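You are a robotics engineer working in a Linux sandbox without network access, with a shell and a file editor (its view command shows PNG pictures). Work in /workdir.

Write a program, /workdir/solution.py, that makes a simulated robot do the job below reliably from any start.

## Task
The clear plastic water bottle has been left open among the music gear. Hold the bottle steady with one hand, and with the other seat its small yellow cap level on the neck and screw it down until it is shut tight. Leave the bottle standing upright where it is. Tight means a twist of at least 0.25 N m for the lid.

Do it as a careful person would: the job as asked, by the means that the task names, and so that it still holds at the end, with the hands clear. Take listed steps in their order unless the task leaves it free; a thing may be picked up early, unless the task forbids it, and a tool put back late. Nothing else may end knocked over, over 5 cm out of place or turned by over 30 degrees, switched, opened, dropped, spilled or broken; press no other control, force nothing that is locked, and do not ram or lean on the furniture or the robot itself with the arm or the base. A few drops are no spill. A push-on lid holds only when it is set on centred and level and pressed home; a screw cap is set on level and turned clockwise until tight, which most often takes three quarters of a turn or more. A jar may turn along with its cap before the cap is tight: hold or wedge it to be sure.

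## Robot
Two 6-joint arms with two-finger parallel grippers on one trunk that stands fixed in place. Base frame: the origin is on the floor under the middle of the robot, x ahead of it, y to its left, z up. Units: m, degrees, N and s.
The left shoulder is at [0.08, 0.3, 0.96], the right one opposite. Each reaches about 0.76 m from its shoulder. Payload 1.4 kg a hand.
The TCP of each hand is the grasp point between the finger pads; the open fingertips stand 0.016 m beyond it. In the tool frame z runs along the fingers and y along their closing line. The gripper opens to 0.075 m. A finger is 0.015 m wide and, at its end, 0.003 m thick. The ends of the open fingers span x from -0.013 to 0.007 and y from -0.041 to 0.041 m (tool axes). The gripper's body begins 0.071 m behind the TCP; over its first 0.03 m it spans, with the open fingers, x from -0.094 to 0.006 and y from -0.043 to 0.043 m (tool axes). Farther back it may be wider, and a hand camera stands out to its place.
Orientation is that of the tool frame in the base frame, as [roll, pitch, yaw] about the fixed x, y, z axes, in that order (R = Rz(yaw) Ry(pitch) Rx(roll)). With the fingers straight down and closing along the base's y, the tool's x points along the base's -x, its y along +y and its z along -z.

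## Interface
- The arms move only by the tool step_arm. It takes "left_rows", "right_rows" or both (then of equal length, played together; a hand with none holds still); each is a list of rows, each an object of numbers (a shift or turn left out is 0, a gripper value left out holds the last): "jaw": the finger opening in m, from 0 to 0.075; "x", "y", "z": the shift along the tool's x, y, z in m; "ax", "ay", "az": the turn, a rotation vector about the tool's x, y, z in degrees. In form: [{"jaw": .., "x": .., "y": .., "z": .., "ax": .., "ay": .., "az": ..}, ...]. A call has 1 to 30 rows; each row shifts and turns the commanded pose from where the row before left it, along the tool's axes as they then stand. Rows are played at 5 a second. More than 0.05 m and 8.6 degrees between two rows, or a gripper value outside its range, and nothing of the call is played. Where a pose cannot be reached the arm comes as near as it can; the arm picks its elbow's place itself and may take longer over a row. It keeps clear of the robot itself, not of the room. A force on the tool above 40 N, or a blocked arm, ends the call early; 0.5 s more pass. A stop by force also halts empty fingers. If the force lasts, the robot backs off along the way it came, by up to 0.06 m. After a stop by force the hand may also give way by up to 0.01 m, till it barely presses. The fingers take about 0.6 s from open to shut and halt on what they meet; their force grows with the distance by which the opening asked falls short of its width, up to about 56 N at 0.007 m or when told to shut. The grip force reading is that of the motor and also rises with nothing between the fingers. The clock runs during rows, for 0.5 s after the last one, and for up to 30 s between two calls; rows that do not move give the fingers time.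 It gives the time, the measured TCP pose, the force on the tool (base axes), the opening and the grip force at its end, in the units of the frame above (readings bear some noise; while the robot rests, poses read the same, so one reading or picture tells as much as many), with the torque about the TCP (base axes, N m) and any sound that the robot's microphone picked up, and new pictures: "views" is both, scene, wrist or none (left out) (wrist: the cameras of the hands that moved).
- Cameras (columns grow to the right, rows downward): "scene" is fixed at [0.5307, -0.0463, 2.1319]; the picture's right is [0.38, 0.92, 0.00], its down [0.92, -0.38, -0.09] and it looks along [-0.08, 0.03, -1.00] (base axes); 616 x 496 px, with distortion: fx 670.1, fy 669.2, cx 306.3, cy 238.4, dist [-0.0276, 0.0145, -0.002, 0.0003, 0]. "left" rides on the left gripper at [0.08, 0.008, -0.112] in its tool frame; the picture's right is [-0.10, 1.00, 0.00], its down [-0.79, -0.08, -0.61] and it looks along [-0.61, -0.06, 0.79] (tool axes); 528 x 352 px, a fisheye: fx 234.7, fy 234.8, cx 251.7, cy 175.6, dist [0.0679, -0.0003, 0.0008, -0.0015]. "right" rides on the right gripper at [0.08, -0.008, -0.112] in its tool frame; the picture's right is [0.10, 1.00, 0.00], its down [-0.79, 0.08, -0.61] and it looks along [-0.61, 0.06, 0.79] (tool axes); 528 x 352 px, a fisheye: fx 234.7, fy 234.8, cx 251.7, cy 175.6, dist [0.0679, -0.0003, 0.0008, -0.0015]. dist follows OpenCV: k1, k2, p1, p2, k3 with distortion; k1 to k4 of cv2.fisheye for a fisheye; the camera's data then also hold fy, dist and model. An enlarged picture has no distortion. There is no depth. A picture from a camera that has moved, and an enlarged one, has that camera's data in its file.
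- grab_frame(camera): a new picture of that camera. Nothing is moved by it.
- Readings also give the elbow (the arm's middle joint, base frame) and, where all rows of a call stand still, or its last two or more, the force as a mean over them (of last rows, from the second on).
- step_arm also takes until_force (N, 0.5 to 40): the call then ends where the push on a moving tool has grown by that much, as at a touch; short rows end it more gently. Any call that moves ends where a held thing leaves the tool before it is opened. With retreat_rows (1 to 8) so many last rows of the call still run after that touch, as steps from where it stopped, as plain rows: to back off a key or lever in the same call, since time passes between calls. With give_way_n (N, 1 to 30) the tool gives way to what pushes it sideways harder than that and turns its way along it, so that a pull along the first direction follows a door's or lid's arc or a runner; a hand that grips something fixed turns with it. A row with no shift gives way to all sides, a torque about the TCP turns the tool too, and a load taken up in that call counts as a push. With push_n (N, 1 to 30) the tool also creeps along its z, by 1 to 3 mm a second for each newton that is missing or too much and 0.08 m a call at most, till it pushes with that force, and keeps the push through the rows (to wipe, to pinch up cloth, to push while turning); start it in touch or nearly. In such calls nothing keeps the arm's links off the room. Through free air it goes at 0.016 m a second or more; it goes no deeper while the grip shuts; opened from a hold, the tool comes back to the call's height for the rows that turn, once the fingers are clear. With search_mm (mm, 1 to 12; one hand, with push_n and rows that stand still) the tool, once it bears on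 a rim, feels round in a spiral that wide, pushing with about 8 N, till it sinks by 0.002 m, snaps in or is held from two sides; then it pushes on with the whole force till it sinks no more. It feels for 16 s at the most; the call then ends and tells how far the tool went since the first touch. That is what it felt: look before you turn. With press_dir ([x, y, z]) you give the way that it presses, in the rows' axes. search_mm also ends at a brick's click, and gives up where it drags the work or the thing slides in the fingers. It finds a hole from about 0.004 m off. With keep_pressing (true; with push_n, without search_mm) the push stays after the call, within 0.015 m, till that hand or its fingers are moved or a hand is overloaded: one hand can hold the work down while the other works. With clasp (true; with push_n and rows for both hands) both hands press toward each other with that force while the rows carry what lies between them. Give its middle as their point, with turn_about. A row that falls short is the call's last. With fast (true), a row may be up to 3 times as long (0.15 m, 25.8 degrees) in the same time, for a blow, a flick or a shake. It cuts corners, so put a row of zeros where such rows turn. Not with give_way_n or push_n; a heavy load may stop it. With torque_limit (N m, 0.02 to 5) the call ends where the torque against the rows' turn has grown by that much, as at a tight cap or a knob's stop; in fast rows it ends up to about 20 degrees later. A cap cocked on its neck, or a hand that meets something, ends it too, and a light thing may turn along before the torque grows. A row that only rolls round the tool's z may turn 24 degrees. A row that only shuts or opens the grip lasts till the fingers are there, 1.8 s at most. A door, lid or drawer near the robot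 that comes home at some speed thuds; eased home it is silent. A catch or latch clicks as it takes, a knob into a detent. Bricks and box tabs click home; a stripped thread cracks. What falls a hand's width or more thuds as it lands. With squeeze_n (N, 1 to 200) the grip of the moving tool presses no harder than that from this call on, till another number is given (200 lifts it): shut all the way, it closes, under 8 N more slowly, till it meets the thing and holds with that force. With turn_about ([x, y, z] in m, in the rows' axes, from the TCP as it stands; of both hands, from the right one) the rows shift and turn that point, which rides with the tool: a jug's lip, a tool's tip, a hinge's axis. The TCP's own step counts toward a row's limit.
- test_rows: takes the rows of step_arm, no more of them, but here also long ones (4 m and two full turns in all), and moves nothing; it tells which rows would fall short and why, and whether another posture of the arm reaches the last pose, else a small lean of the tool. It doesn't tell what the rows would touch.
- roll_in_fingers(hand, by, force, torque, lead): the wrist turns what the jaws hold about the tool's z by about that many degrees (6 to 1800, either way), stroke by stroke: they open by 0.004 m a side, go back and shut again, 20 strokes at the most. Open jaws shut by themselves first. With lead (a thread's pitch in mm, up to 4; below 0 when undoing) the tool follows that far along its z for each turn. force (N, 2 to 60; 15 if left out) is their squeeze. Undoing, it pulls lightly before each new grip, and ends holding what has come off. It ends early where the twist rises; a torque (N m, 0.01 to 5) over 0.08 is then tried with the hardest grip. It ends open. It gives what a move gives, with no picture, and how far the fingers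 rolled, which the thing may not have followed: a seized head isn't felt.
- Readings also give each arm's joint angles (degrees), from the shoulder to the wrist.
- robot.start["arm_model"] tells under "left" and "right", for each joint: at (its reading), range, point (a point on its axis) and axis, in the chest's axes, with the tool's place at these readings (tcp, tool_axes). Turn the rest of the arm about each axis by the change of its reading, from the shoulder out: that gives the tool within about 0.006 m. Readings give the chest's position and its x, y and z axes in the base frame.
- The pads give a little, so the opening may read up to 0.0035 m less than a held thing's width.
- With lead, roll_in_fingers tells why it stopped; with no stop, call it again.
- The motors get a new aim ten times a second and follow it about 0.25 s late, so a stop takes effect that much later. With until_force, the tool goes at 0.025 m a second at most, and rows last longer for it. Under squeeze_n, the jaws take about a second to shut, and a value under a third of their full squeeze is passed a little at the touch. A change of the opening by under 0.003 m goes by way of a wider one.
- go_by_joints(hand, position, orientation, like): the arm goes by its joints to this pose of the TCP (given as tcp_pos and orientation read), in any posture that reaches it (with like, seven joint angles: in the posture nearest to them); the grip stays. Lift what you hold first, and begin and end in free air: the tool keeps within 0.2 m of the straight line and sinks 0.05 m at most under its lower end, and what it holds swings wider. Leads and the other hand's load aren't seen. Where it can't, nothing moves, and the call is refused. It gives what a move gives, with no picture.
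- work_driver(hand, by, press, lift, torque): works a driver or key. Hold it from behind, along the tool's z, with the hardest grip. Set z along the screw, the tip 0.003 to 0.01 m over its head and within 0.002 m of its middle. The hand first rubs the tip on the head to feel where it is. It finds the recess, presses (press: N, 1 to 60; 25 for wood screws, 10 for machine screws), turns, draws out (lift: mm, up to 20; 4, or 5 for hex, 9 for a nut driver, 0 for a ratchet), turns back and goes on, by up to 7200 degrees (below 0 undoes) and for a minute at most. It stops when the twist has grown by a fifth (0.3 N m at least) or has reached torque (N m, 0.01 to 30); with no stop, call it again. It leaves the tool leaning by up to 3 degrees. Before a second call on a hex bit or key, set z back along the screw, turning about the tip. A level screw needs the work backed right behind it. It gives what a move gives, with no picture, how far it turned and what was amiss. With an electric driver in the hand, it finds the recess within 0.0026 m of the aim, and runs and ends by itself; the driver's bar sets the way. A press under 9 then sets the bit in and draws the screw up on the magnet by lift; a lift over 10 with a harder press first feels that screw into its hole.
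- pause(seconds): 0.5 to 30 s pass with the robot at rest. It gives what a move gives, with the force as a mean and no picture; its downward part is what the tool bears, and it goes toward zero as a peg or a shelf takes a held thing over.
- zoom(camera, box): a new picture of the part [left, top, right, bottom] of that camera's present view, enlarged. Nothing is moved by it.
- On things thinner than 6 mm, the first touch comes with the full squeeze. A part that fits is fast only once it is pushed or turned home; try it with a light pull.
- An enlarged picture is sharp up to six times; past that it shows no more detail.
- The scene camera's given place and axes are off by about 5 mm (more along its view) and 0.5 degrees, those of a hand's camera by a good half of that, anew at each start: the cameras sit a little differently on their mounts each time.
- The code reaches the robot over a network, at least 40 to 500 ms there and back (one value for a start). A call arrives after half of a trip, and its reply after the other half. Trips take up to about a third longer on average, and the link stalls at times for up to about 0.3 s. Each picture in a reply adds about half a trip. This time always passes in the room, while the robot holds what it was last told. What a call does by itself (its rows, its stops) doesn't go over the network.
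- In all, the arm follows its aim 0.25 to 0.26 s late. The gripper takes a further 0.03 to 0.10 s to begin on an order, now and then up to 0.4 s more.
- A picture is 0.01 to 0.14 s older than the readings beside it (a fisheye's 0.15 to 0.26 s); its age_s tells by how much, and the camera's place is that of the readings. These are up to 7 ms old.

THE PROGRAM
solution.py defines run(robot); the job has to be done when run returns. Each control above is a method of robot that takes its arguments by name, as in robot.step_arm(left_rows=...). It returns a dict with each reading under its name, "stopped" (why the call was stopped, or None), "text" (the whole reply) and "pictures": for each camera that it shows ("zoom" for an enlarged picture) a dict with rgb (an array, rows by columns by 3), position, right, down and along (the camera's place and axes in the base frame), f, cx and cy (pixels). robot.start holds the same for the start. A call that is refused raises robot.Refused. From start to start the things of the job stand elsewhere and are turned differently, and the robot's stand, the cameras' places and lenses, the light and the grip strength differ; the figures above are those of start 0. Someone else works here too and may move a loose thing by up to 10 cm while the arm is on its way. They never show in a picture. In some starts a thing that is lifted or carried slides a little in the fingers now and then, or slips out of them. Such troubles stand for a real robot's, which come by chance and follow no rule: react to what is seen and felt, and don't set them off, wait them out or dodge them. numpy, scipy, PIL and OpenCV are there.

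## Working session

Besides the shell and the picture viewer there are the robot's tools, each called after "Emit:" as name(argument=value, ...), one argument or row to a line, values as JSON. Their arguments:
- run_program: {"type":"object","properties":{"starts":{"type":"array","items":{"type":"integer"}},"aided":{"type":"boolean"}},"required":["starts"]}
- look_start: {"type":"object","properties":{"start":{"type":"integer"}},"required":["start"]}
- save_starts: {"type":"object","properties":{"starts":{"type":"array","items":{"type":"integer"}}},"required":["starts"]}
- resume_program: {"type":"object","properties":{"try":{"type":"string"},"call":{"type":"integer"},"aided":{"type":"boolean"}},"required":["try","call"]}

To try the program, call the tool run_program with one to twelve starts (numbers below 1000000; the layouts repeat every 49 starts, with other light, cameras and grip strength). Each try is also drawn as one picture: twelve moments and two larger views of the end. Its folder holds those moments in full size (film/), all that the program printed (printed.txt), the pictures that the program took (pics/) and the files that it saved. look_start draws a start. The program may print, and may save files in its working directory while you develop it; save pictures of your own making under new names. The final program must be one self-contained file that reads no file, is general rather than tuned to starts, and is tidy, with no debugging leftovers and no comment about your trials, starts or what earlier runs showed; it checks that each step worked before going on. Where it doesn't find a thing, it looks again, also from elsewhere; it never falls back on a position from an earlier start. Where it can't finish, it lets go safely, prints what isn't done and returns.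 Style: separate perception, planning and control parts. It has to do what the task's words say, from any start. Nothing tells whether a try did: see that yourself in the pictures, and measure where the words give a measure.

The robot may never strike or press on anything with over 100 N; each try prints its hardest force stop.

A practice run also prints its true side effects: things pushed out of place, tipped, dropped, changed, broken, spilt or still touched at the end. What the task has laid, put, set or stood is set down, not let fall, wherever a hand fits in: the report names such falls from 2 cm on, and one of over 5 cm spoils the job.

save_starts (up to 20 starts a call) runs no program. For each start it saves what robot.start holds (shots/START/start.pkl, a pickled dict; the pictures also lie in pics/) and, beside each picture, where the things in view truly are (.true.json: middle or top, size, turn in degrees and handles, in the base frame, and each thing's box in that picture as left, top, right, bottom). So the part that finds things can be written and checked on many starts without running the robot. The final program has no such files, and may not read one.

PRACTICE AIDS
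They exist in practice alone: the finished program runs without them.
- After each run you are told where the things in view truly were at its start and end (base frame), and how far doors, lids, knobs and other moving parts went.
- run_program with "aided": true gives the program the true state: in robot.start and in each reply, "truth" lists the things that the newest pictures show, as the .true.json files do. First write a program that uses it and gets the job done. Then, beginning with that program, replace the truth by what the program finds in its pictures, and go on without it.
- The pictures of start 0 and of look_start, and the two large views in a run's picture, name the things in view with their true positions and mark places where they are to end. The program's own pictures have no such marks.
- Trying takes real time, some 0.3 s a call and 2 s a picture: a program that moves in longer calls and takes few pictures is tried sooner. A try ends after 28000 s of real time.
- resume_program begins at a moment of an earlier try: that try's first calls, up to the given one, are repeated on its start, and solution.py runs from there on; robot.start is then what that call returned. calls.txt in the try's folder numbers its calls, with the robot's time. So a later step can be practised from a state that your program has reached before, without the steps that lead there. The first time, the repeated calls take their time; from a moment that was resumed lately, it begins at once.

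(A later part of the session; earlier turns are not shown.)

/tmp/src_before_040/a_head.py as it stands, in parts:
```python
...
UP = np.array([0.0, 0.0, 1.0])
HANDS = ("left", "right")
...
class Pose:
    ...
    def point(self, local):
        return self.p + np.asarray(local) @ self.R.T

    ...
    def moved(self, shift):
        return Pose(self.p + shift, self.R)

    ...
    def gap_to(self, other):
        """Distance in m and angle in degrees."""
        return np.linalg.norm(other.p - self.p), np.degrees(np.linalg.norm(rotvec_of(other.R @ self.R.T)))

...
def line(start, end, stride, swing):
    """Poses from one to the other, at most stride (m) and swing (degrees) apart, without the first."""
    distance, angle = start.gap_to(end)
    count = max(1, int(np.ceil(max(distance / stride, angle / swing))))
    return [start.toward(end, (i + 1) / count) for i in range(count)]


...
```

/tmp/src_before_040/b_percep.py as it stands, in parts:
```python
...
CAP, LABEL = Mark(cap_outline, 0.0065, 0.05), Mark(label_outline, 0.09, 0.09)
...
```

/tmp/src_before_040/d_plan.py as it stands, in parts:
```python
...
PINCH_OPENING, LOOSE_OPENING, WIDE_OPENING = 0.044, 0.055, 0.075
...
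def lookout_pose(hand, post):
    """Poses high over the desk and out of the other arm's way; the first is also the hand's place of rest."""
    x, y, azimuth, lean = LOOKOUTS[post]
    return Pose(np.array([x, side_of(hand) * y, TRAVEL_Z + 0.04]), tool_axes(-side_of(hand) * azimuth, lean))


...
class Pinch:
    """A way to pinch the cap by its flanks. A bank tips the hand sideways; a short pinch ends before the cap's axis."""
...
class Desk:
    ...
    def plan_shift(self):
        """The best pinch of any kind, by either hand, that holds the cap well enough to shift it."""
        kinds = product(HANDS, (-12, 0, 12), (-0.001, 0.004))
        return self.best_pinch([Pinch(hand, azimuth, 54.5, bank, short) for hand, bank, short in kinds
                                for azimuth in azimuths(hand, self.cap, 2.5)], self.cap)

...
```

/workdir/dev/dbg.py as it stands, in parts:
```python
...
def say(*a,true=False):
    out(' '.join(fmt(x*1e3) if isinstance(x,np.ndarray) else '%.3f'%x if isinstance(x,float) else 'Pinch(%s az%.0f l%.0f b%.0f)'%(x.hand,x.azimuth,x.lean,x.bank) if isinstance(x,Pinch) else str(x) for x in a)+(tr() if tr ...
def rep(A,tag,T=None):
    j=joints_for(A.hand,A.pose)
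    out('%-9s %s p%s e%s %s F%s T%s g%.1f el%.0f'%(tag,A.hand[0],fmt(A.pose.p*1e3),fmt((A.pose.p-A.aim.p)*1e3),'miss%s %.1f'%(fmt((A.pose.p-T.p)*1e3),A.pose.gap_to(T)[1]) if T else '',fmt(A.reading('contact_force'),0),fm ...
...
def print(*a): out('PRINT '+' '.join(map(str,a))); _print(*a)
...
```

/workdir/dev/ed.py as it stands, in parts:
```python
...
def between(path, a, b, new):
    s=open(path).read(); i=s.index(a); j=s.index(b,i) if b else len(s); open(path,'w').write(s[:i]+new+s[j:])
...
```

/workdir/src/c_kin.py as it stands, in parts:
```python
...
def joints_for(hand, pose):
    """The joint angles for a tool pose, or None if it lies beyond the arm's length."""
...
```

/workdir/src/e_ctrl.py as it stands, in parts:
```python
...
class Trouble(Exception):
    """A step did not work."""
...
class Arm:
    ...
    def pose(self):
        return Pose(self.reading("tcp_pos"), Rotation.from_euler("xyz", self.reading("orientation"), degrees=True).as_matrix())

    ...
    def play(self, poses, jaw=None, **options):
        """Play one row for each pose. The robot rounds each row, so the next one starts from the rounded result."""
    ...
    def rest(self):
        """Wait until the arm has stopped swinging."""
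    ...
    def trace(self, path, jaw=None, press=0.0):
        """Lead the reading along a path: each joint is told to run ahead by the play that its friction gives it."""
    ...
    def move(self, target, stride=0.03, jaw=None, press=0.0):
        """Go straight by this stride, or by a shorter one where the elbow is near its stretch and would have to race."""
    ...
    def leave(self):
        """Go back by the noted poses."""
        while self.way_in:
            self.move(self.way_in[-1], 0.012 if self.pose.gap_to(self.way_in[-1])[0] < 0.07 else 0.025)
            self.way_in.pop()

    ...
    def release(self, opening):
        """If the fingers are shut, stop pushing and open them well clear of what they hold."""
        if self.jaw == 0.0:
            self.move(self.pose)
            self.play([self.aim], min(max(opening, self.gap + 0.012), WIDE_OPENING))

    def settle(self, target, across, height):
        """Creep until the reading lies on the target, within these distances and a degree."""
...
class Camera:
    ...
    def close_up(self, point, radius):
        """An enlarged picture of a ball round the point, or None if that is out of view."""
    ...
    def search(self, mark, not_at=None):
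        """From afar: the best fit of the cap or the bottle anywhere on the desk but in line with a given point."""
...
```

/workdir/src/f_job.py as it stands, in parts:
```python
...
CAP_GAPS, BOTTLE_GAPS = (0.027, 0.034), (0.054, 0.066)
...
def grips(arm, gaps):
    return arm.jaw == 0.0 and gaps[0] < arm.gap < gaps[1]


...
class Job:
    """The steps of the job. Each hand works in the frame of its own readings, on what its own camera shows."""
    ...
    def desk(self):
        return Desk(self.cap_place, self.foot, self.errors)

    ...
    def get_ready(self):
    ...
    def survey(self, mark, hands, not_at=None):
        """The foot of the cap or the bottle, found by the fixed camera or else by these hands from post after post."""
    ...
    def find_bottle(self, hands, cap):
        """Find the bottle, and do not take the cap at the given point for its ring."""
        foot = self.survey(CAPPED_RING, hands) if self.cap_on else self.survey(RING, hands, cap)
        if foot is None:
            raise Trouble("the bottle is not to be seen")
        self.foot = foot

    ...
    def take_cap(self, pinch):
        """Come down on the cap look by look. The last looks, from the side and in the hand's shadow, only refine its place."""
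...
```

```bash
cd /workdir && sed -n 215,230p runs/041_start20/calls.txt | cut -c1-400; ls runs/041_start20; for d in runs/04[01]_start*; do grep -h 'at cap\|line up\|at bottle' $d/trace.txt | awk '{print $1}' | tr '\n' ' '; echo; done
```

```text
215 354.3 s pause
216 354.8 s zoom
217 355.6 s zoom
218 357.5 s step_arm
219 358.9 s step_arm
220 360.3 s step_arm
221 361.7 s step_arm
222 363.1 s step_arm
223 364.5 s step_arm
224 365.9 s step_arm
225 367.3 s step_arm
226 368.6 s step_arm
227 371.0 s step_arm
228 373.0 s step_arm
229 376.0 s step_arm
230 378.8 s step_arm
calls.txt
film
film.png
leads.pkl
log.pkl
pics
printed.txt
snaps.pkl
solution.py
trace.txt
11 25 41 69 88 92 113 136 159 183 215 231 248 
105 142 160 169 173 206 228 250 272 
44 97 132 151 162 166 196 226 251 264 293 
52 70 79 83 108 131 153 184 
40 58 66 71 100 122 146 168 
```

```bash
cd /workdir && cat dev/ed.py && cat src/b_percep.py
```

```text
def sub(path, old, new, count=1):
    s=open(path).read(); assert old in s, (path, old[:70]); open(path,'w').write(s.replace(old,new,count))
def between(path, a, b, new):
    s=open(path).read(); i=s.index(a); j=s.index(b,i) if b else len(s); open(path,'w').write(s[:i]+new+s[j:])
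A,P,K,D,E,J=('src/%s.py'%n for n in('a_head','b_percep','c_kin','d_plan','e_ctrl','f_job'))

# ---------------------------------------------------------------- perception: pictures

class View:
    """A picture with its camera."""

    def __init__(self, picture, offset=0.0):
        self.rgb = picture["rgb"].astype(np.float32)
        self.eye = np.array(picture["position"], float) + offset
        self.axes = np.array([picture["right"], picture["down"], picture["along"]], float)
        self.focal = np.array([picture["f"], picture.get("fy", picture["f"])])
        self.middle = np.array([picture["cx"], picture["cy"]])
        self.dist = picture.get("dist")
        self.fisheye = picture.get("model") == "fisheye"
        self.size = np.array(self.rgb.shape[1::-1])

    def project(self, points):
        x, y, z = np.moveaxis((np.asarray(points) - self.eye) @ self.axes.T, -1, 0)
        if self.fisheye:
            r = np.maximum(np.hypot(x, y), 1e-9)
            t = np.minimum(np.arctan2(r, z), 1.5)
            gain = t * np.polyval([*self.dist[::-1], 1.0], t * t) / r
            x, y = x * gain, y * gain
        else:
            x, y = x / np.maximum(z, 1e-3), y / np.maximum(z, 1e-3)
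            if self.dist is not None:
                k1, k2, p1, p2, k3 = self.dist
                r2 = np.minimum(x * x + y * y, 3.0)
                gain = np.polyval([k3, k2, k1, 1.0], r2)
                x, y = (x * gain + 2 * p1 * x * y + p2 * (r2 + 2 * x * x),
                        y * gain + 2 * p2 * x * y + p1 * (r2 + 2 * y * y))
        return np.stack([x, y], -1) * self.focal + self.middle

    def shows(self, pixels, border=2):
        return np.all((pixels >= border) & (pixels <= self.size - 1 - border), axis=-1)

    def scale(self, point):
        """Pixels per metre across the line of sight at this point."""
        across = unit(np.cross(point - self.eye, self.axes[1]))
        return np.linalg.norm(self.project(point + 1e-3 * across) - self.project(point)) / 1e-3

    @cached_property
    def smooth(self):
        return cv2.GaussianBlur(self.rgb, (0, 0), 1.0 if self.dist is None else 0.6)

    @cached_property
    def hues(self):
        """How yellow, how green and how bright each pixel is, on a logarithmic scale."""
        red, green, blue = np.moveaxis(np.log(self.smooth + 4.0), -1, 0)
        bright = np.log(self.smooth.mean(axis=2) + 6.0)
        return np.dstack([1.5 * green - blue - 0.5 * red, green - red, bright])


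def sample(image, pixels):
    """Values of an image between its pixels; the pixels come as rows by columns by 2."""
    pixels = np.asarray(pixels, np.float32)
    return cv2.remap(image, pixels[..., 0], pixels[..., 1], cv2.INTER_LINEAR, borderMode=cv2.BORDER_REPLICATE)


# ---------------------------------------------------------------- perception: outlines of the things

# How much an edge is told by the end of yellow, of green, of brightness, and by a step in brightness either way.
YELLOW, GREEN, DARK = (3.3, 0.0, 0.0, 0.0), (0.0, 6.0, 0.0, 0.0), (0.0, 0.0, -2.0, 0.0)
SHADE, YELLOW_OR_SHADE, FAINT_YELLOW = (0.0, 0.0, 0.0, 2.0), (3.3, 0.0, 0.0, 1.5), (5.0, 0.0, 0.0, 0.0)


@dataclass
class Edge:
    """Points of an outline in its thing's frame, with their outward normals in the picture."""
    points: np.ndarray
    normals: np.ndarray
    colour: tuple
    width: float

    def part(self, chosen, colour):
        return Edge(self.points[chosen], self.normals[chosen], colour, self.width)


def arc(view, pose, radius, height, half_angle, count):
    """Points on a circle round the thing's axis, centred on the side that faces the camera."""
    eye = pose.inverse().point(view.eye)
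    angles = np.arctan2(eye[1], eye[0]) + np.radians(np.linspace(-half_angle, half_angle, count))
    return np.column_stack([radius * np.cos(angles), radius * np.sin(angles), np.full(count, height)])


def edge_along(view, pose, points, outward, colour, width):
    pixels = view.project(pose.point(points))
    normals = unit(np.gradient(pixels, axis=0)[:, ::-1] * [1, -1])
    side = np.sum(normals * (view.project(pose.point(points + 1e-3 * outward)) - pixels))
    return Edge(points, normals * np.sign(side), colour, width)


def silhouette(view, pose, profile, count, colour, width):
    """The outline of a convex thing that is given by the radii and heights of its profile."""
    points = np.vstack([arc(view, pose, r, h, 178, 90) for r, h in profile])
    pixels = view.project(pose.point(points))
    hull = cv2.convexHull(pixels.astype(np.float32), returnPoints=False)[:, 0]
    hull = np.append(hull, hull[0])
    run = np.append(0, np.cumsum(np.linalg.norm(np.diff(pixels[hull], axis=0), axis=1)))
    stations = (np.arange(count) + 0.5) * run[-1] / count

    def at(values, where):
        return np.column_stack([np.interp(where % run[-1], run, column) for column in values[hull].T])

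    step = 0.004 * run[-1]
    normals = unit(at(pixels, stations + step) - at(pixels, stations - step))[:, ::-1] * [1, -1]
    side = np.sum(normals * (at(pixels, stations) - pixels.mean(axis=0)))
    return Edge(at(points, stations), normals * np.sign(side), colour, width)


def cap_outline(view, pose):
    """The cap seen from above."""
    steep = unit(pose.inverse().point(view.eye))[2] > 0.5
    return [silhouette(view, pose, CAP_PROFILE, 120, YELLOW if steep else YELLOW_OR_SHADE, 0.003)]


def cap_side_outline(view, pose):
    """The cap seen from the side: its rim, its flanks and its near top edge, since the top then mirrors the room."""
    whole = silhouette(view, pose, CAP_PROFILE, 130, YELLOW_OR_SHADE, 0.0012)
    top = arc(view, pose, CAP_PROFILE[-1][0], CAP_HEIGHT + 0.0002, 60, 40)
    return [whole.part(whole.points[:, 2] < CAP_HEIGHT - 0.0015, YELLOW_OR_SHADE),
            edge_along(view, pose, top, UP, YELLOW_OR_SHADE, 0.0012)]


def ring_outline(view, pose):
    """The yellow ring below the bottle's thread, seen from above or from the side."""
    whole = silhouette(view, pose, ((RING_RADIUS, RING_LOW), (RING_RADIUS, RING_HIGH - 0.0003)), 130, YELLOW, 0.0015)
    sight = unit(pose.inverse().point(view.eye) - RING_HIGH * UP)
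    if sight[2] > 0.8:
        return [whole]
    facing = whole.points[:, :2] @ unit(sight[:2]) / RING_RADIUS
    clear = (facing > -0.35) & ((whole.points[:, 2] < RING_HIGH - 0.0005) | (facing < 0.1))
    top = arc(view, pose, RING_RADIUS - 0.0006 * (sight[2] > 0), RING_HIGH - 0.00015, 60, 24)
    edges = [whole.part(clear & (facing < 0.35), YELLOW_OR_SHADE), whole.part(clear & (facing >= 0.35), FAINT_YELLOW),
             edge_along(view, pose, top, UP, FAINT_YELLOW, 0.0015)]
    return [edge for edge in edges if len(edge.points)]


def label_outline(view, pose):
    """The label's green borders and its flanks."""
    edges = [edge_along(view, pose, arc(view, pose, LABEL_RADIUS, height, 72, 36), outward, GREEN, 0.0014)
             for height, outward in ((LABEL_HIGH, UP), (LABEL_LOW, -UP))]
    reach = np.linalg.norm(pose.inverse().point(view.eye)[:2])
    for flank in arc(view, pose, LABEL_RADIUS, 0.0, np.degrees(np.arccos(min(LABEL_RADIUS / reach, 1.0))), 2):
        points = flank + np.outer(np.linspace(LABEL_LOW + 0.001, LABEL_HIGH - 0.001, 24), UP)
        edges.append(edge_along(view, pose, points, unit(flank), SHADE, 0.0014))
    return edges


def bottle_outline(view, pose):
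    """The label and the ring, seen from below the ring."""
    top = arc(view, pose, RING_RADIUS, RING_HIGH, 80, 36)
    return [*label_outline(view, pose), edge_along(view, pose, top, UP, YELLOW, 0.0015)]


def finger_outline(view, pose, gap):
    """The two dark fingers as the hand's own camera sees them."""
    edges = []
    for side in (1, -1):
        corners = (FINGER_CORNERS + [0.0, gap / 2, 0.0]) * [1, side, 1]
        for a, b, count in zip(corners, corners[1:], (15, 18, 3, 6, 9, 12)):
            points = np.linspace(a, b, count + 2)[1:-1]
            outward = unit(points.mean(axis=0) - corners[1:6].mean(axis=0))
            edges.append(edge_along(view, pose, points, outward, DARK, 0.0012))
    return edges


# ---------------------------------------------------------------- perception: fitting an outline

# The share of an outline that must lie on clear edges: for a fit to count, for a near cap, and to need no second opinion.
FAIR_SUPPORT, CAP_SUPPORT, SURE_SUPPORT = 0.45, 0.55, 0.7


@dataclass
class Fit:
    pose: Pose
    support: float
    foot: np.ndarray = None


def contrast(view, edge, pixels, normals, step):
    """How clearly the edge's colour ends at each pixel, as a share of a clear edge."""
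    drop = sample(view.hues, pixels - step * normals) - sample(view.hues, pixels + step * normals)
    return drop @ np.array(edge.colour[:3], np.float32) + edge.colour[3] * np.abs(drop[..., 2])


def slide(view, outline, pose, pivot, reach):
    """Try the outline at places across the line of sight; return the best score and its pose."""
    centre = pose.point(pivot)
    sight = unit(centre - view.eye)
    across = unit(np.cross(sight, view.axes[1]))
    edges = outline(view, pose)
    pitch = max(0.7 * min(edge.width for edge in edges), reach / 28)
    steps = np.arange(-reach, reach + pitch, pitch)
    shifts = np.stack(np.meshgrid(steps, steps), -1).reshape(-1, 2) @ np.array([across, np.cross(sight, across)])
    scores = 0.0
    for edge in edges:
        pixels = view.project(pose.point(edge.points[::3]) + shifts[:, None])
        clear = contrast(view, edge, pixels, edge.normals[::3], max(0.6 * edge.width, 0.8 * pitch) * view.scale(centre))
        scores = scores + (np.tanh(clear) * view.shows(pixels)).sum(axis=1)
    return scores.max(), pose.moved(shifts[scores.argmax()])


def find_edges(view, edge, pixels, reach, fine):
    """Where the edge lies along each normal, in pixels, and how clear it is."""
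    steps = np.arange(-reach, reach + 0.25, 0.5)
    line = pixels[:, None] + steps[None, :, None] * edge.normals[:, None]
    normals = edge.normals[:, None]
    clear = contrast(view, edge, line, normals, 2.0 if view.dist is None else 1.0)
    response = np.maximum(clear, 0)
    if fine:
        change = np.linalg.norm(sample(view.smooth, line - normals) - sample(view.smooth, line + normals), axis=-1)
        response = change * np.minimum(response, 0.3)
    response = ndimage.gaussian_filter1d(response, 1.0, axis=1)
    peak = np.clip((response * np.exp(-0.4 * (steps / reach) ** 2)).argmax(axis=1), 1, len(steps) - 2)
    rows = np.arange(len(peak))
    low, mid, high = (response[rows, peak + k] for k in (-1, 0, 1))
    offset = steps[peak] + 0.5 * np.clip((high - low) / np.maximum(2 * (2 * mid - low - high), 1e-9), -1, 1)
    return offset, np.clip(clear[rows, peak] * 2.0, 0, 1) * view.shows(pixels, 4)


def nudged(pose, pivot, step):
    """The pose shifted by step[:3] and tilted about its pivot by step[3:]."""
    R = pose.R @ turn([step[3], step[4], 0.0])
    return Pose(pose.point(pivot) + step[:3] - R @ pivot, R)


def refine(view, outline, pose, pivot, spread, tilt, prior=None):
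    """Pull the outline onto the picture's edges, holding it near the prior by spread (m) and tilt (degrees)."""
    prior = pose if prior is None else prior
    stiffness = 1.0 / np.append(np.broadcast_to(spread, 3), np.radians(np.broadcast_to(tilt, 2)))
    scale = view.scale(pose.point(pivot))
    least = 3.0 if view.dist is None else 2.0
    for stage, reach in enumerate((0.002, 0.0015, 0.001, 0.0006, 0.0004, 0.0003, 0.0003)):
        reach = max(reach * scale, least)
        edges = outline(view, pose)
        points = np.vstack([edge.points for edge in edges])
        normals = np.vstack([edge.normals for edge in edges])
        pixels = view.project(pose.point(points))
        found = [find_edges(view, edge, view.project(pose.point(edge.points)), reach, stage > 3) for edge in edges]
        offsets, clear = (np.concatenate(part) for part in zip(*found))
        slopes = np.column_stack([np.sum((view.project(nudged(pose, pivot, 1e-4 * d).point(points)) - pixels) * normals, 1)
                                  for d in np.eye(5)]) / 1e-4
        back = np.append(prior.point(pivot) - pose.point(pivot), (pose.R.T @ np.cross(pose.axis, prior.axis))[:2])
        step = np.zeros(5)
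        for width in np.geomspace(reach, max(reach / 4, 0.7), 5):
            weights = clear / (1 + ((offsets - slopes @ step) / width) ** 2) ** 2 / (2 * width) ** 2
            step = np.linalg.solve(slopes.T @ (weights[:, None] * slopes) + np.diag(stiffness ** 2),
                                   slopes.T @ (weights * offsets) + stiffness ** 2 * back)
        pose = nudged(pose, pivot, step)
    return Fit(pose, float(np.mean(clear * (np.abs(offsets - slopes @ step) < max(0.00025 * scale, 1.2)))))


def trial_tilts(tilt, extent):
    """Tilts in radians that cover a range of so many degrees, the finer the larger the thing."""
    count = 0 if tilt < 2 else max(1, round(np.radians(tilt) * extent / 0.0035))
    return np.arange(-count, count + 1) * np.radians(tilt) / (count + 0.5)


def fit_outline(view, outline, prior, height, reach, depth, tilt):
    """Find a thing within reach (m) across the view, depth (m) along it and tilt (degrees) of its prior pose."""
    pivot = height * UP
    sight = unit(prior.point(pivot) - view.eye)
    stride = 0.04 * np.linalg.norm(prior.point(pivot) - view.eye)
    depths = np.linspace(-depth, depth, 2 * int(np.ceil(depth / stride)) + 1)
    extent = max(np.linalg.norm(edge.points - pivot, axis=1).max() for edge in outline(view, prior))
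    tilts = product(*(trial_tilts(part, extent) for part in np.broadcast_to(tilt, 2)))
    trials = [slide(view, outline, nudged(prior, pivot, np.append(d * sight, t)), pivot, reach) for t in tilts for d in depths]
    trials.sort(key=lambda trial: -trial[0])
    fits = [refine(view, outline, pose, pivot, max(reach, depth), tilt, prior) for _, pose in trials[:6]]
    return max(fits, key=lambda fit: fit.support)


def found(view, outline, prior, height, reach, tilt, least):
    """The pose of a thing near the camera if the picture shows it clearly enough, else None."""
    fit = fit_outline(view, outline, prior, height, reach, 0.75 * reach, tilt)
    if fit.support < SURE_SUPPORT:
        again = fit_outline(view, outline, fit.pose, height, 0.008, 0.008, np.multiply(tilt, 1.3))
        if again.support > fit.support + 0.05 and angle_between(again.pose.axis, prior.axis) < 2 * np.max(tilt):
            fit = again
    say('fit', outline.__name__, fit.support, fit.pose.p, fit.pose.p - prior.p, np.radians(fit.pose.axis[:2] * 3.283))  #D
    return upright(fit.pose.p, fit.pose.axis) if fit.support >= least else None


# ---------------------------------------------------------------- perception: searching a wide picture

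@dataclass(frozen=True)
class Mark:
    """A part of a thing to know it by: its outline, the height of its middle over the desk, and a bound on its width."""
    outline: object
    height: float
    width: float


CAP, LABEL = Mark(cap_outline, 0.0065, 0.05), Mark(label_outline, 0.09, 0.09)
RING, CAPPED_RING = Mark(ring_outline, 0.2, 0.018), Mark(ring_outline, 0.2, 0.05)


def yellow_spots(view, mark, count):
    """Places at the mark's height where the view shows something like it, clearest first."""
    pitch = 0.0015
    x, y = np.meshgrid(np.arange(*SEARCH_X, pitch), np.arange(*SEARCH_Y, pitch), indexing="ij")
    places = np.stack([x, y, np.full_like(x, TABLE_Z + mark.height)], -1)
    pixels = view.project(places)
    seen = view.shows(pixels)
    if not seen.any():
        return places[seen]
    yellow = sample(view.hues, pixels)[..., 0] * seen
    disc = cv2.getStructuringElement(cv2.MORPH_ELLIPSE, (int(mark.width / pitch) | 1,) * 2)
    ground = np.maximum(cv2.morphologyEx(yellow, cv2.MORPH_OPEN, disc), np.percentile(yellow[seen], 80))
    score = ndimage.gaussian_filter(np.clip(yellow - ground - 0.05, 0, 0.7), 0.012 / pitch)
    peaks = (score == ndimage.maximum_filter(score, 21)) & (score > 0.001)
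    return places[peaks][np.argsort(-score[peaks])[:count]]


def at_height(view, point, z, across, along):
    """Move a seen point to its known height, by the shares that errors across and along the sight may have in it."""
    sight = unit(point - view.eye)
    way = across ** 2 * UP + (along ** 2 - across ** 2) * sight[2] * sight
    return point + way * (z - point[2]) / way[2]


def bare_desk(view, cap, foot):
    """A test whether the view shows bare desk along a way, judged by the desk's colour round the cap."""
    def discs(places, radii):
        return np.vstack([places + r * heading(azimuth) for r in radii for azimuth in range(0, 360, 30)])

    def colours(points):
        heights = np.linspace(0.0, LIP_HEIGHT, 9)[:, None, None]
        sights = points + (view.eye - points) * heights / (view.eye[2] - TABLE_Z)
        in_sight = np.linalg.norm((sights - foot)[..., :2], axis=-1).min(axis=0) > BOTTLE_RADIUS + 0.012
        pixels = view.project(points[in_sight & (np.linalg.norm(points - cap, axis=1) > 2 * CAP_RADIUS)])
        return sample(view.hues, pixels[None])[0] if len(pixels) > 20 and view.shows(pixels).mean() > 0.7 else None

    def is_clear(way):
        seen = colours(np.vstack([discs(way, (0.012,)), discs(way[-1:], (0.024, 0.036))]))
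        return desk is not None and seen is not None and np.any(np.abs(seen - desk) > [0.13, 0.12, 0.8], axis=1).mean() < 0.05

    around = colours(discs(cap[None], (0.04, 0.055, 0.07)))
    desk = None if around is None else np.median(around, axis=0)
    return is_clear
```

```bash
cd /workdir && python3 - <<'E'
import glob,re
for f in sorted(glob.glob('runs/0[234]*_start*/trace.txt')):
    L=open(f).read().split('\n')
    seq=[]
    for l in L:
        m=re.search(r'fit (cap_outline|cap_side_outline) ([\d.]+) \[([^\]]*)\] \[([^\]]*)\]',l)
        if m and float(m.group(3).split()[2])<800: seq.append((m.group(1),float(m.group(2)),m.group(4)))
        if 'pinched' in l and seq:
            if len(seq)>=4 and min(s[1] for s in seq[-2:])<0.72:
                print(f[5:18],' | '.join('%.2f [%s]'%s[1:] for s in seq[-3:]), re.search(r'g[\d.]+',l).group(0))
            seq=[]
E
```

```text
022_start1101 0.40 [-1.0 -0.4 -0.9] | 0.84 [1.9 1.9 -1.7] | 0.70 [-0.8 -0.6 0.0] g30.8
028_start1000 0.97 [0.1 0.5 0.6] | 0.74 [0.5 -0.6 -0.3] | 0.62 [-0.2 -0.6 0.8] g30.4
028_start1000 0.97 [0.0 0.5 0.4] | 0.64 [-0.3 -0.7 0.1] | 0.66 [0.9 -1.1 0.3] g30.4
028_start19/t 0.97 [-1.7 -0.8 0.3] | 0.76 [2.2 -2.7 -0.3] | 0.70 [-0.2 -0.1 0.0] g31.2
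028_start19/t 0.93 [-0.5 0.8 0.5] | 0.70 [-0.1 -0.1 0.3] | 0.69 [-0.5 -0.0 -0.0] g30.7
028_start24/t 0.96 [0.2 0.2 1.3] | 0.77 [-1.8 -0.0 -1.3] | 0.71 [3.6 -0.2 -0.3] g30.4
028_start39/t 0.95 [-1.5 -0.6 0.6] | 0.72 [-1.4 -2.7 0.3] | 0.66 [-0.4 0.6 0.7] g30.5
028_start41/t 0.98 [0.4 0.8 0.0] | 0.77 [-1.0 -0.1 0.4] | 0.66 [-0.7 -0.6 -0.5] g30.6
028_start8/tr 0.93 [-1.8 -0.3 0.4] | 0.72 [5.4 -1.5 0.1] | 0.70 [-1.1 2.2 0.0] g31.4
028_start8/tr 0.95 [-0.8 -1.3 0.5] | 0.77 [0.7 -1.9 -0.1] | 0.67 [0.4 -1.9 0.4] g30.6
029_start33/t 0.89 [1.7 0.0 0.5] | 0.71 [0.8 1.0 -0.6] | 0.71 [1.0 2.3 0.5] g30.7
029_start33/t 0.86 [0.6 -3.3 0.1] | 0.74 [0.8 0.0 0.5] | 0.56 [1.7 1.8 1.3] g30.4
030_start1000 0.88 [7.2 -3.5 2.0] | 0.75 [-5.0 2.5 -0.3] | 0.71 [-0.3 4.1 0.2] g0.3
030_start1000 0.82 [3.8 -1.9 1.4] | 0.84 [-0.3 -0.1 -0.4] | 0.71 [-1.9 0.2 1.1] g0.0
041_start20/t 0.89 [3.9 -2.1 1.4] | 0.86 [-2.6 0.6 -0.7] | 0.55 [1.8 2.5 1.3] g0.0
041_start20/t 0.83 [2.3 -0.6 0.9] | 0.69 [-3.5 0.2 -0.4] | 0.84 [-0.6 0.6 -0.3] g31.4
041_start5/tr 0.97 [-0.4 -2.1 1.0] | 0.70 [0.2 1.0 -0.4] | 0.68 [1.9 2.5 0.3] g30.7
```

```bash
cd /workdir && grep -n 'at cap\|pinched\|TRUTH\|shift\|PRINT\|replan' runs/030_start1000/trace.txt | head -40 | cut -c1-200; cat dev/show.py; python3 dev/show.py /tmp/v.png 2 0.8 041_start20:39,42,85,88
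```

```text
16: 23  21.6 shift 0.001 Pinch(left az-43 l54 b-12) [669.4 -3.4 750.0]
24: 31  31.7 replan 0.005 Pinch(left az-43 l54 b-12) slack 0.002
28: 35  38.0 replan 0.001 Pinch(left az-37 l54 b-12) slack 0.000
32: 39  42.6 replan 0.002 Pinch(left az-39 l54 b-12) slack 0.004
35: 42  46.0 replan 0.002 Pinch(left az-39 l54 b-12) slack 0.006
36: 43  48.6 at cap    l p[647.1 -82.8 784.5] e[-2.1 -1.0 -9.2] miss[1.2 -0.6 -0.1] 0.3 F[8 -5 -2] T[0.01 0.04 0.02] g44.0 el20
37: 45  52.5 TRUTH lid [0.651, -0.085, 0.756] -> [0.643, -0.096, 0.757] tilt 0
38: 45  52.5 pinched   l p[652.4 -88.0 790.5] e[5.3 -5.2 9.0]  F[10 -6 -1] T[0.01 0.07 -0.01] g0.3 el19
39: 45  52.5 PRINT Setback: the fingers missed the cap.
51: 69  76.1 shift -0.011 Pinch(left az-44 l54 b-12) [661.6 -14.8 750.0]
59: 77  86.3 replan -0.006 Pinch(left az-46 l54 b-12) slack -0.000
63: 81  93.0 replan -1.000 Pinch(left az-40 l54 b-12) slack -0.050
64: 81  93.0 PRINT Setback: the cap lies too far for this pinch of the left hand.
76:101 111.0 shift -0.014 Pinch(left az-27 l54 b-12) None
77:101 111.0 PRINT Setback: no hand can get at the cap.
89:118 121.7 shift -0.009 Pinch(left az-47 l54 b-12) [661.6 -14.8 750.0]
97:126 132.0 replan -0.007 Pinch(left az-45 l54 b-12) slack 0.001
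101:130 137.8 replan -0.011 Pinch(left az-39 l54 b-12) slack 0.000
104:133 140.8 replan -0.009 Pinch(left az-41 l54 b-12) slack 0.001
107:136 143.9 replan -0.009 Pinch(left az-41 l54 b-12) slack 0.005
108:145 156.0 at cap    l p[639.8 -95.1 785.9] e[5.7 5.5 5.1] miss[3.8 2.3 1.6] 0.8 F[4 -2 0] T[0.00 0.09 -0.01] g43.5 el20
109:145 156.0 PRINT Setback: the hand does not get to the cap.
121:167 176.3 shift -0.006 Pinch(left az-44 l54 b-12) [662.2 -13.8 750.0]
129:175 186.5 replan 0.002 Pinch(left az-50 l54 b-12) slack 0.003
132:178 191.1 replan -0.001 Pinch(left az-46 l54 b-12) slack -0.000
135:181 194.5 replan -0.001 Pinch(left az-46 l54 b-12) slack 0.000
138:184 197.7 replan -0.001 Pinch(left az-46 l54 b-12) slack 0.002
139:185 199.8 at cap    l p[639.8 -96.0 784.2] e[-0.7 2.0 -9.0] miss[1.0 -0.6 -0.1] 0.2 F[8 -5 -2] T[0.04 0.07 -0.03] g43.5 el15
140:187 203.7 TRUTH lid [0.643, -0.095, 0.756] -> [0.632, -0.107, 0.756] tilt 0
141:187 203.7 pinched   l p[642.9 -97.3 787.7] e[3.1 -1.3 6.5]  F[-5 2 1] T[-0.07 -0.08 -0.02] g0.0 el14
142:187 203.7 PRINT Setback: the fingers missed the cap.
162:226 239.0 shift -0.009 Pinch(left az-51 l54 b-12) [649.3 -28.4 750.0]
170:234 249.0 replan -0.006 Pinch(left az-49 l54 b-12) slack 0.001
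173:237 253.6 replan -1.000 Pinch(left az-43 l54 b-12) slack -0.002
174:237 253.6 PRINT Setback: the cap lies too far for this pinch of the left hand.
195:273 284.9 shift -0.011 Pinch(left az-41 l54 b-12) [649.8 -28.4 750.0]
203:281 295.1 replan -0.002 Pinch(left az-49 l54 b-12) slack 0.000
207:285 302.5 replan -1.000 Pinch(left az-43 l54 b-12) slack -0.002
208:285 302.5 PRINT Setback: the cap lies too far for this pinch of the left hand.
220:305 321.5 shift -0.014 Pinch(left az-33 l54 b-12) None
import sys,pickle,numpy as np,cv2,glob
# usage: show.py out ncols scale run:call,call ...
out=sys.argv[1]; n=int(sys.argv[2]); sc=float(sys.argv[3]); ims=[]; cache={}
for a in sys.argv[4:]:
    run,tags=a.split(':')
    if run not in cache: cache[run]=pickle.load(open(f'runs/{run}/log.pkl','rb'))
    for tag in tags.split(','):
      for t,r in cache[run]:
        if t==tag:
            for k,p in r['pictures'].items():
                im=cv2.imdecode(p['rgb'],1)[...,::-1]; f=sc*500/max(im.shape); im=cv2.resize(im,None,fx=f,fy=f,interpolation=cv2.INTER_AREA)
                if p['position'][2]<1.4 and p['down'][2]>0: im=im[::-1,::-1]
                im=np.ascontiguousarray(im); cv2.putText(im,run[4:]+' '+tag,(5,18),0,0.5,(0,255,0),1); ims.append(im)
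H=max(i.shape[0] for i in ims);W=max(i.shape[1] for i in ims)
ims=[cv2.copyMakeBorder(i,0,H-i.shape[0],0,W-i.shape[1],0) for i in ims]
while len(ims)%n: ims.append(np.zeros_like(ims[0]))
cv2.imwrite(out,np.vstack([np.hstack(ims[i:i+n]) for i in range(0,len(ims),n)]))
```

View /tmp/v.png

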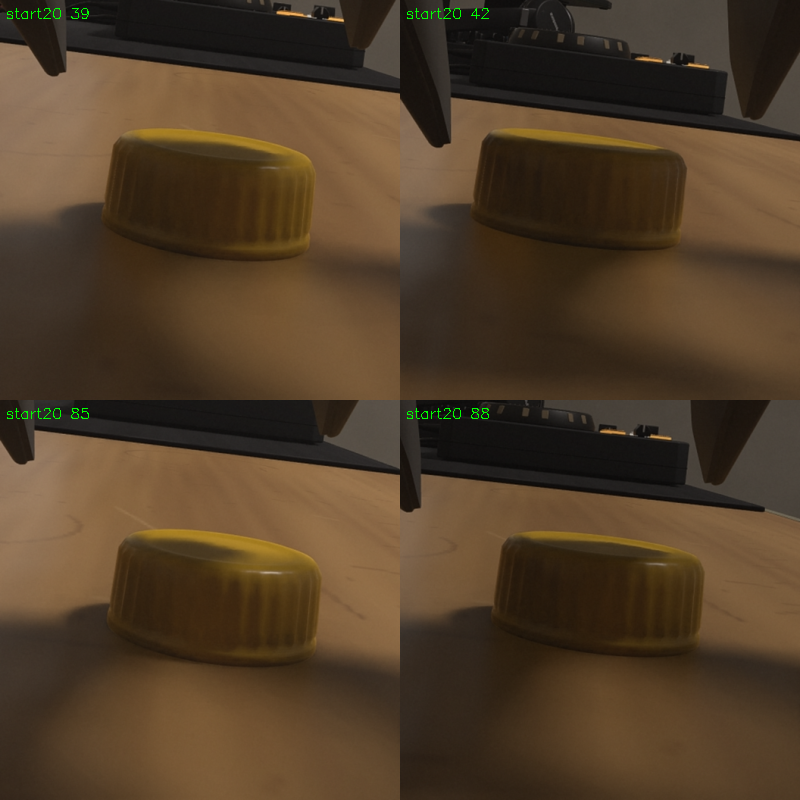

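```bash
cd /workdir && cat dev/build.sh dev/resume.sh; python3 - <<'E'
import sys; sys.path.insert(0,'dev')
from ed import *
between(E,'    def settle(self','            if there or wanted','''    def settle(self, target, across, height):
        """Creep until the reading lies on the target, within these distances and a degree. The joints move in jumps, so
        each try allows a little more."""
        wanted = joints_for(self.hand, target)
        for ease in np.linspace(1.0, 2.4, 12):
            miss = target.p - self.pose.p
            now, told = joints_for(self.hand, self.pose), joints_for(self.hand, self.aim)
            there = max(np.hypot(*miss[:2]) / across, abs(miss[2]) / height, self.pose.gap_to(target)[1]) < ease
            there or say('settle', -miss)  #D
''')
E
cat > /tmp/x_bank.py <<'E'

_pose=Pinch.pose
DZ=[0.0]
def pose2(self,cap,lift=0.0): return _pose(self,cap,lift+DZ[0])
Pinch.pose=pose2
def close2(self,cap,tool,squeeze):
    arm=self.capper
    arm.move(tool,0.0025); arm.settle(tool,0.0015,0.0012); rep(arm,'at cap',tool)
    arm.play(line(arm.aim, arm.pose.moved(-0.003*UP),0.005,2.0)); rep(arm,'relaxed',tool)
    arm.rest(); rep(arm,'rested',tool)
    self.cameras[arm.hand].close_up(cap.point(0.006*UP),0.03)
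    arm.play([arm.aim],0.036); rep(arm,'half',tool)
    self.cameras[arm.hand].close_up(cap.point(0.006*UP),0.03)
    arm.play([arm.aim],0.0,squeeze_n=squeeze); rep(arm,'pinched',tool)
    self.cameras[arm.hand].close_up(cap.point(0.006*UP),0.03)
    if not grips(arm,CAP_GAPS): raise Trouble('missed')
Job.close_on=close2
def _run(robot):
    job=Job(robot); job.get_ready()
    for dz in (-0.0015,-0.0015,-0.003,0.0,-0.0015,0.0):
        DZ[0]=dz
        job.cap_place=job.survey(CAP,HANDS); job.find_bottle(HANDS,job.cap_place+CAP.height*UP)
        worth,pinch=job.desk.plan_shift(); say('shift',dz,worth,pinch,pinch.short)
        try: job.take_cap(pinch)
        except Trouble as t: print(t)
        arm=job.arms[pinch.hand]; arm.release(PINCH_OPENING); job.grasp=None; arm.leave(); arm.move(lookout_pose(arm.hand,0),0.04)
E
dev/build.sh /tmp/x_bank.py
```

```text
#!/bin/bash
# build.sh [extra.py]: debug build;  build.sh final: clean build
cd /workdir
if [ "$1" = final ]; then cat src/[a-f]*.py | grep -v '#D$' > solution.py
else cat src/[a-f]*.py dev/dbg.py ${1:+dev/$1} > solution.py; fi
python3 -m py_compile solution.py && wc -l solution.py
#!/bin/bash
# resume.sh RUN CALL extra.py : extra defines experiment(job)
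cd /workdir; cat src/[a-f]*.py dev/dbg.py dev/$3 > solution.py
python3 -c "
import pickle; print('STATE=%s'%pickle.load(open('runs/$1/snaps.pkl','rb'))[$2])
print('def _run(robot):\n    try: experiment(restore(robot,STATE))\n    except Trouble as t: out(\"TROUBLE %s\"%t)')" >> solution.py; python3 -m py_compile solution.py
1559 solution.pycat: dev//tmp/x_bank.py: No such file or directory
```

```bash
cd /workdir && cp /tmp/x_bank.py dev/x_bank.py && dev/build.sh x_bank.py
```

```text
1585 solution.py
```

Emit:
run_program(
  starts=[20],
  aided=true,
)

```text
start 20: the program ran to its end; ended at 357 s after 227 calls; force stops 0; side effects: none; picture: runs/042_start20/film.png
truly, at the start (base frame, m): water bottle middle [0.582, -0.117, 0.856], turned 126.0 degrees; tape record key middle [0.479, 0.306, 0.793], slid to -0.0 (shut 0.0, open 0.002); tape play key middle [0.501, 0.284, 0.793], slid to -0.0 (shut 0.0, open 0.002); tape rewind key middle [0.524, 0.261, 0.793], slid to -0.0 (shut 0.0, open 0.002); cassette middle [0.389, 0.403, 0.756], turned -37.0 degrees; tape stop key middle [0.547, 0.238, 0.793], slid to -0.0 (shut 0.0, open 0.002); tape recorder lid middle [0.57, 0.33, 0.807], turned to -0.0 degrees (shut 0.0, open 100.0); cassette middle [0.456, 0.47, 0.756], turned -46.0 degrees; tape recorder middle [0.587, 0.346, 0.778], turned -45.0 degrees; sponge middle [0.265, 0.506, 0.766]; cassette middle [0.523, 0.537, 0.756], turned -55.0 degrees; rechargeable battery middle [0.304, 0.575, 0.757], turned -5.0 degrees; marker pen middle [0.696, 0.265, 0.759], turned 40.0 degrees; velvet record brush middle [0.665, 0.127, 0.763], turned -35.0 degrees; rechargeable battery middle [0.324, 0.621, 0.757], turned -35.0 degrees; lid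 middle [0.651, -0.085, 0.756], turned -45.0 degrees
truly, at the end (base frame, m): water bottle middle [0.582, -0.119, 0.856], turned 123.0 degrees; tape record key middle [0.479, 0.306, 0.793], slid to -0.0 (shut 0.0, open 0.002); tape play key middle [0.501, 0.284, 0.793], slid to -0.0 (shut 0.0, open 0.002); tape rewind key middle [0.524, 0.261, 0.793], slid to -0.0 (shut 0.0, open 0.002); tape stop key middle [0.547, 0.238, 0.793], slid to -0.0 (shut 0.0, open 0.002); tape recorder lid middle [0.57, 0.33, 0.807], turned to -0.0 degrees (shut 0.0, open 100.0); cassette middle [0.389, 0.403, 0.756], turned -37.0 degrees; tape recorder middle [0.587, 0.346, 0.778], turned -45.0 degrees; cassette middle [0.456, 0.47, 0.756], turned -46.0 degrees; sponge middle [0.265, 0.506, 0.766]
truly, parts that move: tape record key slides from 0 (shut) to 2 (open) mm: -0 at the start, -0 to -0 on the way, -0 at the end; tape play key slides from 0 (shut) to 2 (open) mm: -0 at the start, -0 to -0 on the way, -0 at the end; tape rewind key slides from 0 (shut) to 2 (open) mm: -0 at the start, -0 to -0 on the way, -0 at the end; tape stop key slides from 0 (shut) to 2 (open) mm: -0 at the start, -0 to -0 on the way, -0 at the end; tape recorder lid turns from 0 (shut) to 100 (open) degrees: -0 at the start, -0 to -0 on the way, -0 at the end; speed switch slides from 0 (shut) to 30 (open) mm: 0 at the start, 0 to 0 on the way, 0 at the end; platter turns from 0 (shut) to 360 (open) degrees: -0 at the start, -0 to -0 on the way, -0 at the end; record player start key slides from 0 (shut) to 2 (open) mm: -0 at the start, -0 to -0 on the way, -0 at the end
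missed
the cap lies too far for this pinch of the left hand
the cap lies too far for this pinch of the left hand
stopped in row 1 (left hand): the held thing left the tool; the commanded pose is now the measured one
calls 227 clock 356.4
```

```bash
cd /workdir && grep -v 'sight\|rest \|replan\|low \|fit cap_o' runs/042_start20/trace.txt | cut -c1-190 | tail -n +4
```

```text
 11  18.3 calibrated right 0.960 [0.6 4.4 -5.2]
 14  22.2 survey cap [658.5 -86.7 750.0] | w[582 -117 856] y126 t0 l[651 -85 756] y-45 t0
 16  22.2 survey bottle [588.6 -117.0 750.0] | w[582 -117 856] y126 t0 l[651 -85 756] y-45 t0
 16  22.2 shift -0.002 -0.006 Pinch(left az-35 l54 b-12) 0.004
 33  51.6 fit cap_side_outline 0.885 [654.4 -95.5 763.4] [-1.3 0.1 -0.5] [-3.4 -0.1]
 36  55.9 fit cap_side_outline 0.739 [652.6 -95.7 764.5] [-1.8 -0.3 1.1] [-3.1 -0.4]
 37  59.0 settle [1.5 -0.4 3.2]
 38  60.4 settle [1.5 -0.5 3.2]
 39  61.8 settle [0.9 -1.4 2.1]
 40  63.1 settle [1.6 0.7 2.5]
 41  64.7 settle [0.1 -0.3 2.7]
 42  66.1 at cap    l p[644.0 -84.9 783.2] e[2.5 0.2 7.5] miss[0.1 -0.5 1.0] 0.2 F[-8 5 2] T[0.01 -0.08 -0.03] g43.9 el19
 43  67.5 relaxed   l p[644.9 -85.1 783.5] e[0.9 -0.2 3.3] miss[1.0 -0.7 1.3] 0.4 F[5 -2 -0] T[0.05 0.08 0.01] g43.9 el19
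 44  68.9 rested    l p[644.8 -85.1 783.4] e[0.8 -0.2 3.2] miss[0.9 -0.7 1.2] 0.4 F[3 -3 0] T[0.04 0.06 0.00] g43.9 el19
 46  71.1 half      l p[645.2 -85.1 782.5] e[1.2 -0.2 2.3] miss[1.3 -0.7 0.3] 0.5 F[5 -4 0] T[0.09 0.03 0.07] g36.0 el19
 49  74.7 pinched   l p[646.0 -85.7 782.7] e[2.0 -0.8 2.5] miss[2.1 -1.3 0.5] 0.8 F[4 -3 -2] T[0.06 0.00 -0.03] g31.7 el19
 61  93.0 survey cap [659.7 -86.6 750.0] | w[582 -117 856] y126 t0 l[652 -85 756] y-45 t0
 63  93.0 survey bottle [588.6 -117.0 750.0] | w[582 -117 856] y126 t0 l[652 -85 756] y-45 t0
 63  93.0 shift -0.002 0.001 Pinch(left az-43 l54 b-12) 0.004
 77 117.3 fit cap_side_outline 0.848 [654.0 -94.7 763.6] [-2.6 0.2 -1.1] [-4.1 0.4]
 80 121.4 fit cap_side_outline 0.604 [656.0 -92.4 764.4] [1.9 2.3 0.8] [-4.1 -0.8]
 81 124.6 at cap    l p[648.8 -80.5 782.5] e[1.4 -2.6 6.6] miss[1.1 -0.2 0.7] 0.4 F[-5 2 1] T[0.03 -0.03 0.10] g43.6 el17
 82 125.7 relaxed   l p[649.3 -81.6 784.5] e[0.5 -1.1 5.0] miss[1.6 -1.3 2.7] 0.7 F[-13 7 2] T[-0.06 -0.03 0.01] g43.6 el17
 83 127.2 rested    l p[649.3 -81.8 784.8] e[0.5 -1.3 5.3] miss[1.6 -1.5 3.0] 0.6 F[-7 4 2] T[-0.01 -0.01 0.00] g43.6 el16
 85 129.3 half      l p[649.6 -82.2 785.6] e[0.8 -1.7 6.1] miss[1.9 -1.9 3.8] 0.7 F[-12 6 3] T[-0.03 -0.07 0.01] g35.6 el16
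 88 134.1 TRUTH lid [0.654, -0.082, 0.756] -> [0.643, -0.095, 0.756] tilt 0
 88 134.1 pinched   l p[652.4 -83.5 792.5] e[3.6 -3.0 13.0] miss[4.7 -3.2 10.7] 1.6 F[-3 0 2] T[-0.01 0.03 -0.01] g0.0 el15
 90 135.6 PRINT missed
 99 150.9 survey cap [651.2 -96.9 750.0] | w[582 -117 856] y126 t0 l[643 -95 756] y-44 t0
101 150.9 survey bottle [588.6 -116.9 750.0] | w[582 -117 856] y126 t0 l[643 -95 756] y-44 t0
101 150.9 shift -0.003 -0.007 Pinch(left az-49 l54 b-12) 0.004
118 179.8 fit cap_side_outline 0.873 [646.3 -105.9 765.0] [-5.3 2.5 -1.4] [-3.8 0.4]
121 184.2 fit cap_side_outline 0.800 [644.2 -104.9 765.7] [-2.1 1.0 0.6] [-3.5 -0.2]
122 187.0 settle [3.1 0.2 2.8]
123 188.4 settle [1.8 0.8 4.3]
124 190.0 settle [2.2 0.3 1.4]
125 191.3 settle [2.1 0.3 1.5]
126 192.7 at cap    l p[637.1 -92.6 783.3] e[4.9 3.5 6.7] miss[1.3 0.6 1.6] 0.5 F[-8 5 1] T[-0.02 -0.09 -0.02] g44.2 el23
127 194.1 relaxed   l p[638.6 -92.0 784.7] e[1.5 0.6 4.4] miss[2.8 1.2 3.0] 0.7 F[2 0 0] T[0.08 0.05 -0.01] g44.2 el22
128 195.6 rested    l p[638.6 -91.9 784.6] e[1.5 0.7 4.3] miss[2.8 1.3 2.9] 0.7 F[2 -0 1] T[0.01 0.07 0.00] g44.2 el22
130 197.7 half      l p[639.0 -92.5 782.5] e[1.9 0.1 2.2] miss[3.2 0.7 0.8] 0.9 F[7 -3 1] T[0.13 0.06 0.10] g36.0 el22
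133 201.3 pinched   l p[639.0 -92.0 782.1] e[1.9 0.6 1.8] miss[3.2 1.2 0.4] 0.9 F[-4 1 2] T[0.06 0.08 0.02] g31.7 el23
145 219.2 survey cap [653.1 -94.2 750.0] | w[582 -119 856] y123 t0 l[645 -92 756] y-43 t0
147 219.2 survey bottle [588.5 -119.5 750.0] | w[582 -119 856] y123 t0 l[645 -92 756] y-43 t0
147 219.2 shift 0.000 -0.002 Pinch(left az-49 l54 b-12) 0.004
159 241.9 PRINT the cap lies too far for this pinch of the left hand
164 251.0 survey cap [653.3 -94.1 750.0] | w[582 -119 856] y123 t0 l[645 -92 756] y-43 t0
166 251.0 survey bottle [588.5 -119.5 750.0] | w[582 -119 856] y123 t0 l[645 -92 756] y-43 t0
166 251.0 shift -0.002 -0.014 Pinch(left az-34 l54 b-12) 0.004
181 279.0 fit cap_side_outline 0.790 [652.2 -105.4 763.6] [2.3 -2.3 -0.5] [-3.2 -0.5]
181 279.0 PRINT the cap lies too far for this pinch of the left hand
187 290.4 survey cap [653.2 -94.3 750.0] | w[582 -119 856] y123 t0 l[645 -92 756] y-43 t0
189 290.4 survey bottle [588.5 -119.5 750.0] | w[582 -119 856] y123 t0 l[645 -92 756] y-43 t0
189 290.4 shift 0.000 -0.007 Pinch(left az-41 l54 b-12) 0.004
203 316.1 fit cap_side_outline 0.572 [648.6 -103.4 765.7] [-2.2 -0.4 1.6] [-4.8 -0.3]
206 320.2 fit cap_side_outline 0.577 [651.6 -101.4 765.0] [2.9 2.0 -0.7] [-4.5 0.6]
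207 323.4 settle [2.1 0.1 1.5]
208 325.0 settle [-1.6 -1.2 -5.1]
209 326.4 settle [1.5 -0.1 6.2]
210 328.0 at cap    l p[644.6 -89.9 785.2] e[3.2 -1.1 10.0] miss[1.0 -1.0 1.4] 0.6 F[-12 6 3] T[-0.04 -0.10 -0.02] g43.6 el12
211 329.5 relaxed   l p[646.0 -90.4 788.7] e[1.4 -0.4 6.5] miss[2.4 -1.5 4.9] 1.0 F[-10 6 3] T[-0.09 -0.08 -0.01] g43.6 el10
213 332.5 rested    l p[645.9 -90.7 788.4] e[1.3 -0.7 6.2] miss[2.3 -1.8 4.6] 1.0 F[-1 0 1] T[0.00 -0.04 -0.01] g43.6 el10
215 334.6 half      l p[644.8 -90.1 785.0] e[0.2 -0.1 2.8] miss[1.2 -1.2 1.2] 0.6 F[-4 2 2] T[-0.05 -0.02 0.00] g35.6 el11
218 338.5 TRUTH lid [0.645, -0.092, 0.756] -> [0.676, -0.125, 0.756] tilt 0
218 338.5 STOPPED stopped in row 1 (left hand): the held thing left the tool; the commanded pose is now the measured one
220 341.2 anchored [-1.0 0.1 -3.5]
220 341.2 PRINT stopped in row 1 (left hand): the held thing left the tool; the commanded pose is now the measured one
```

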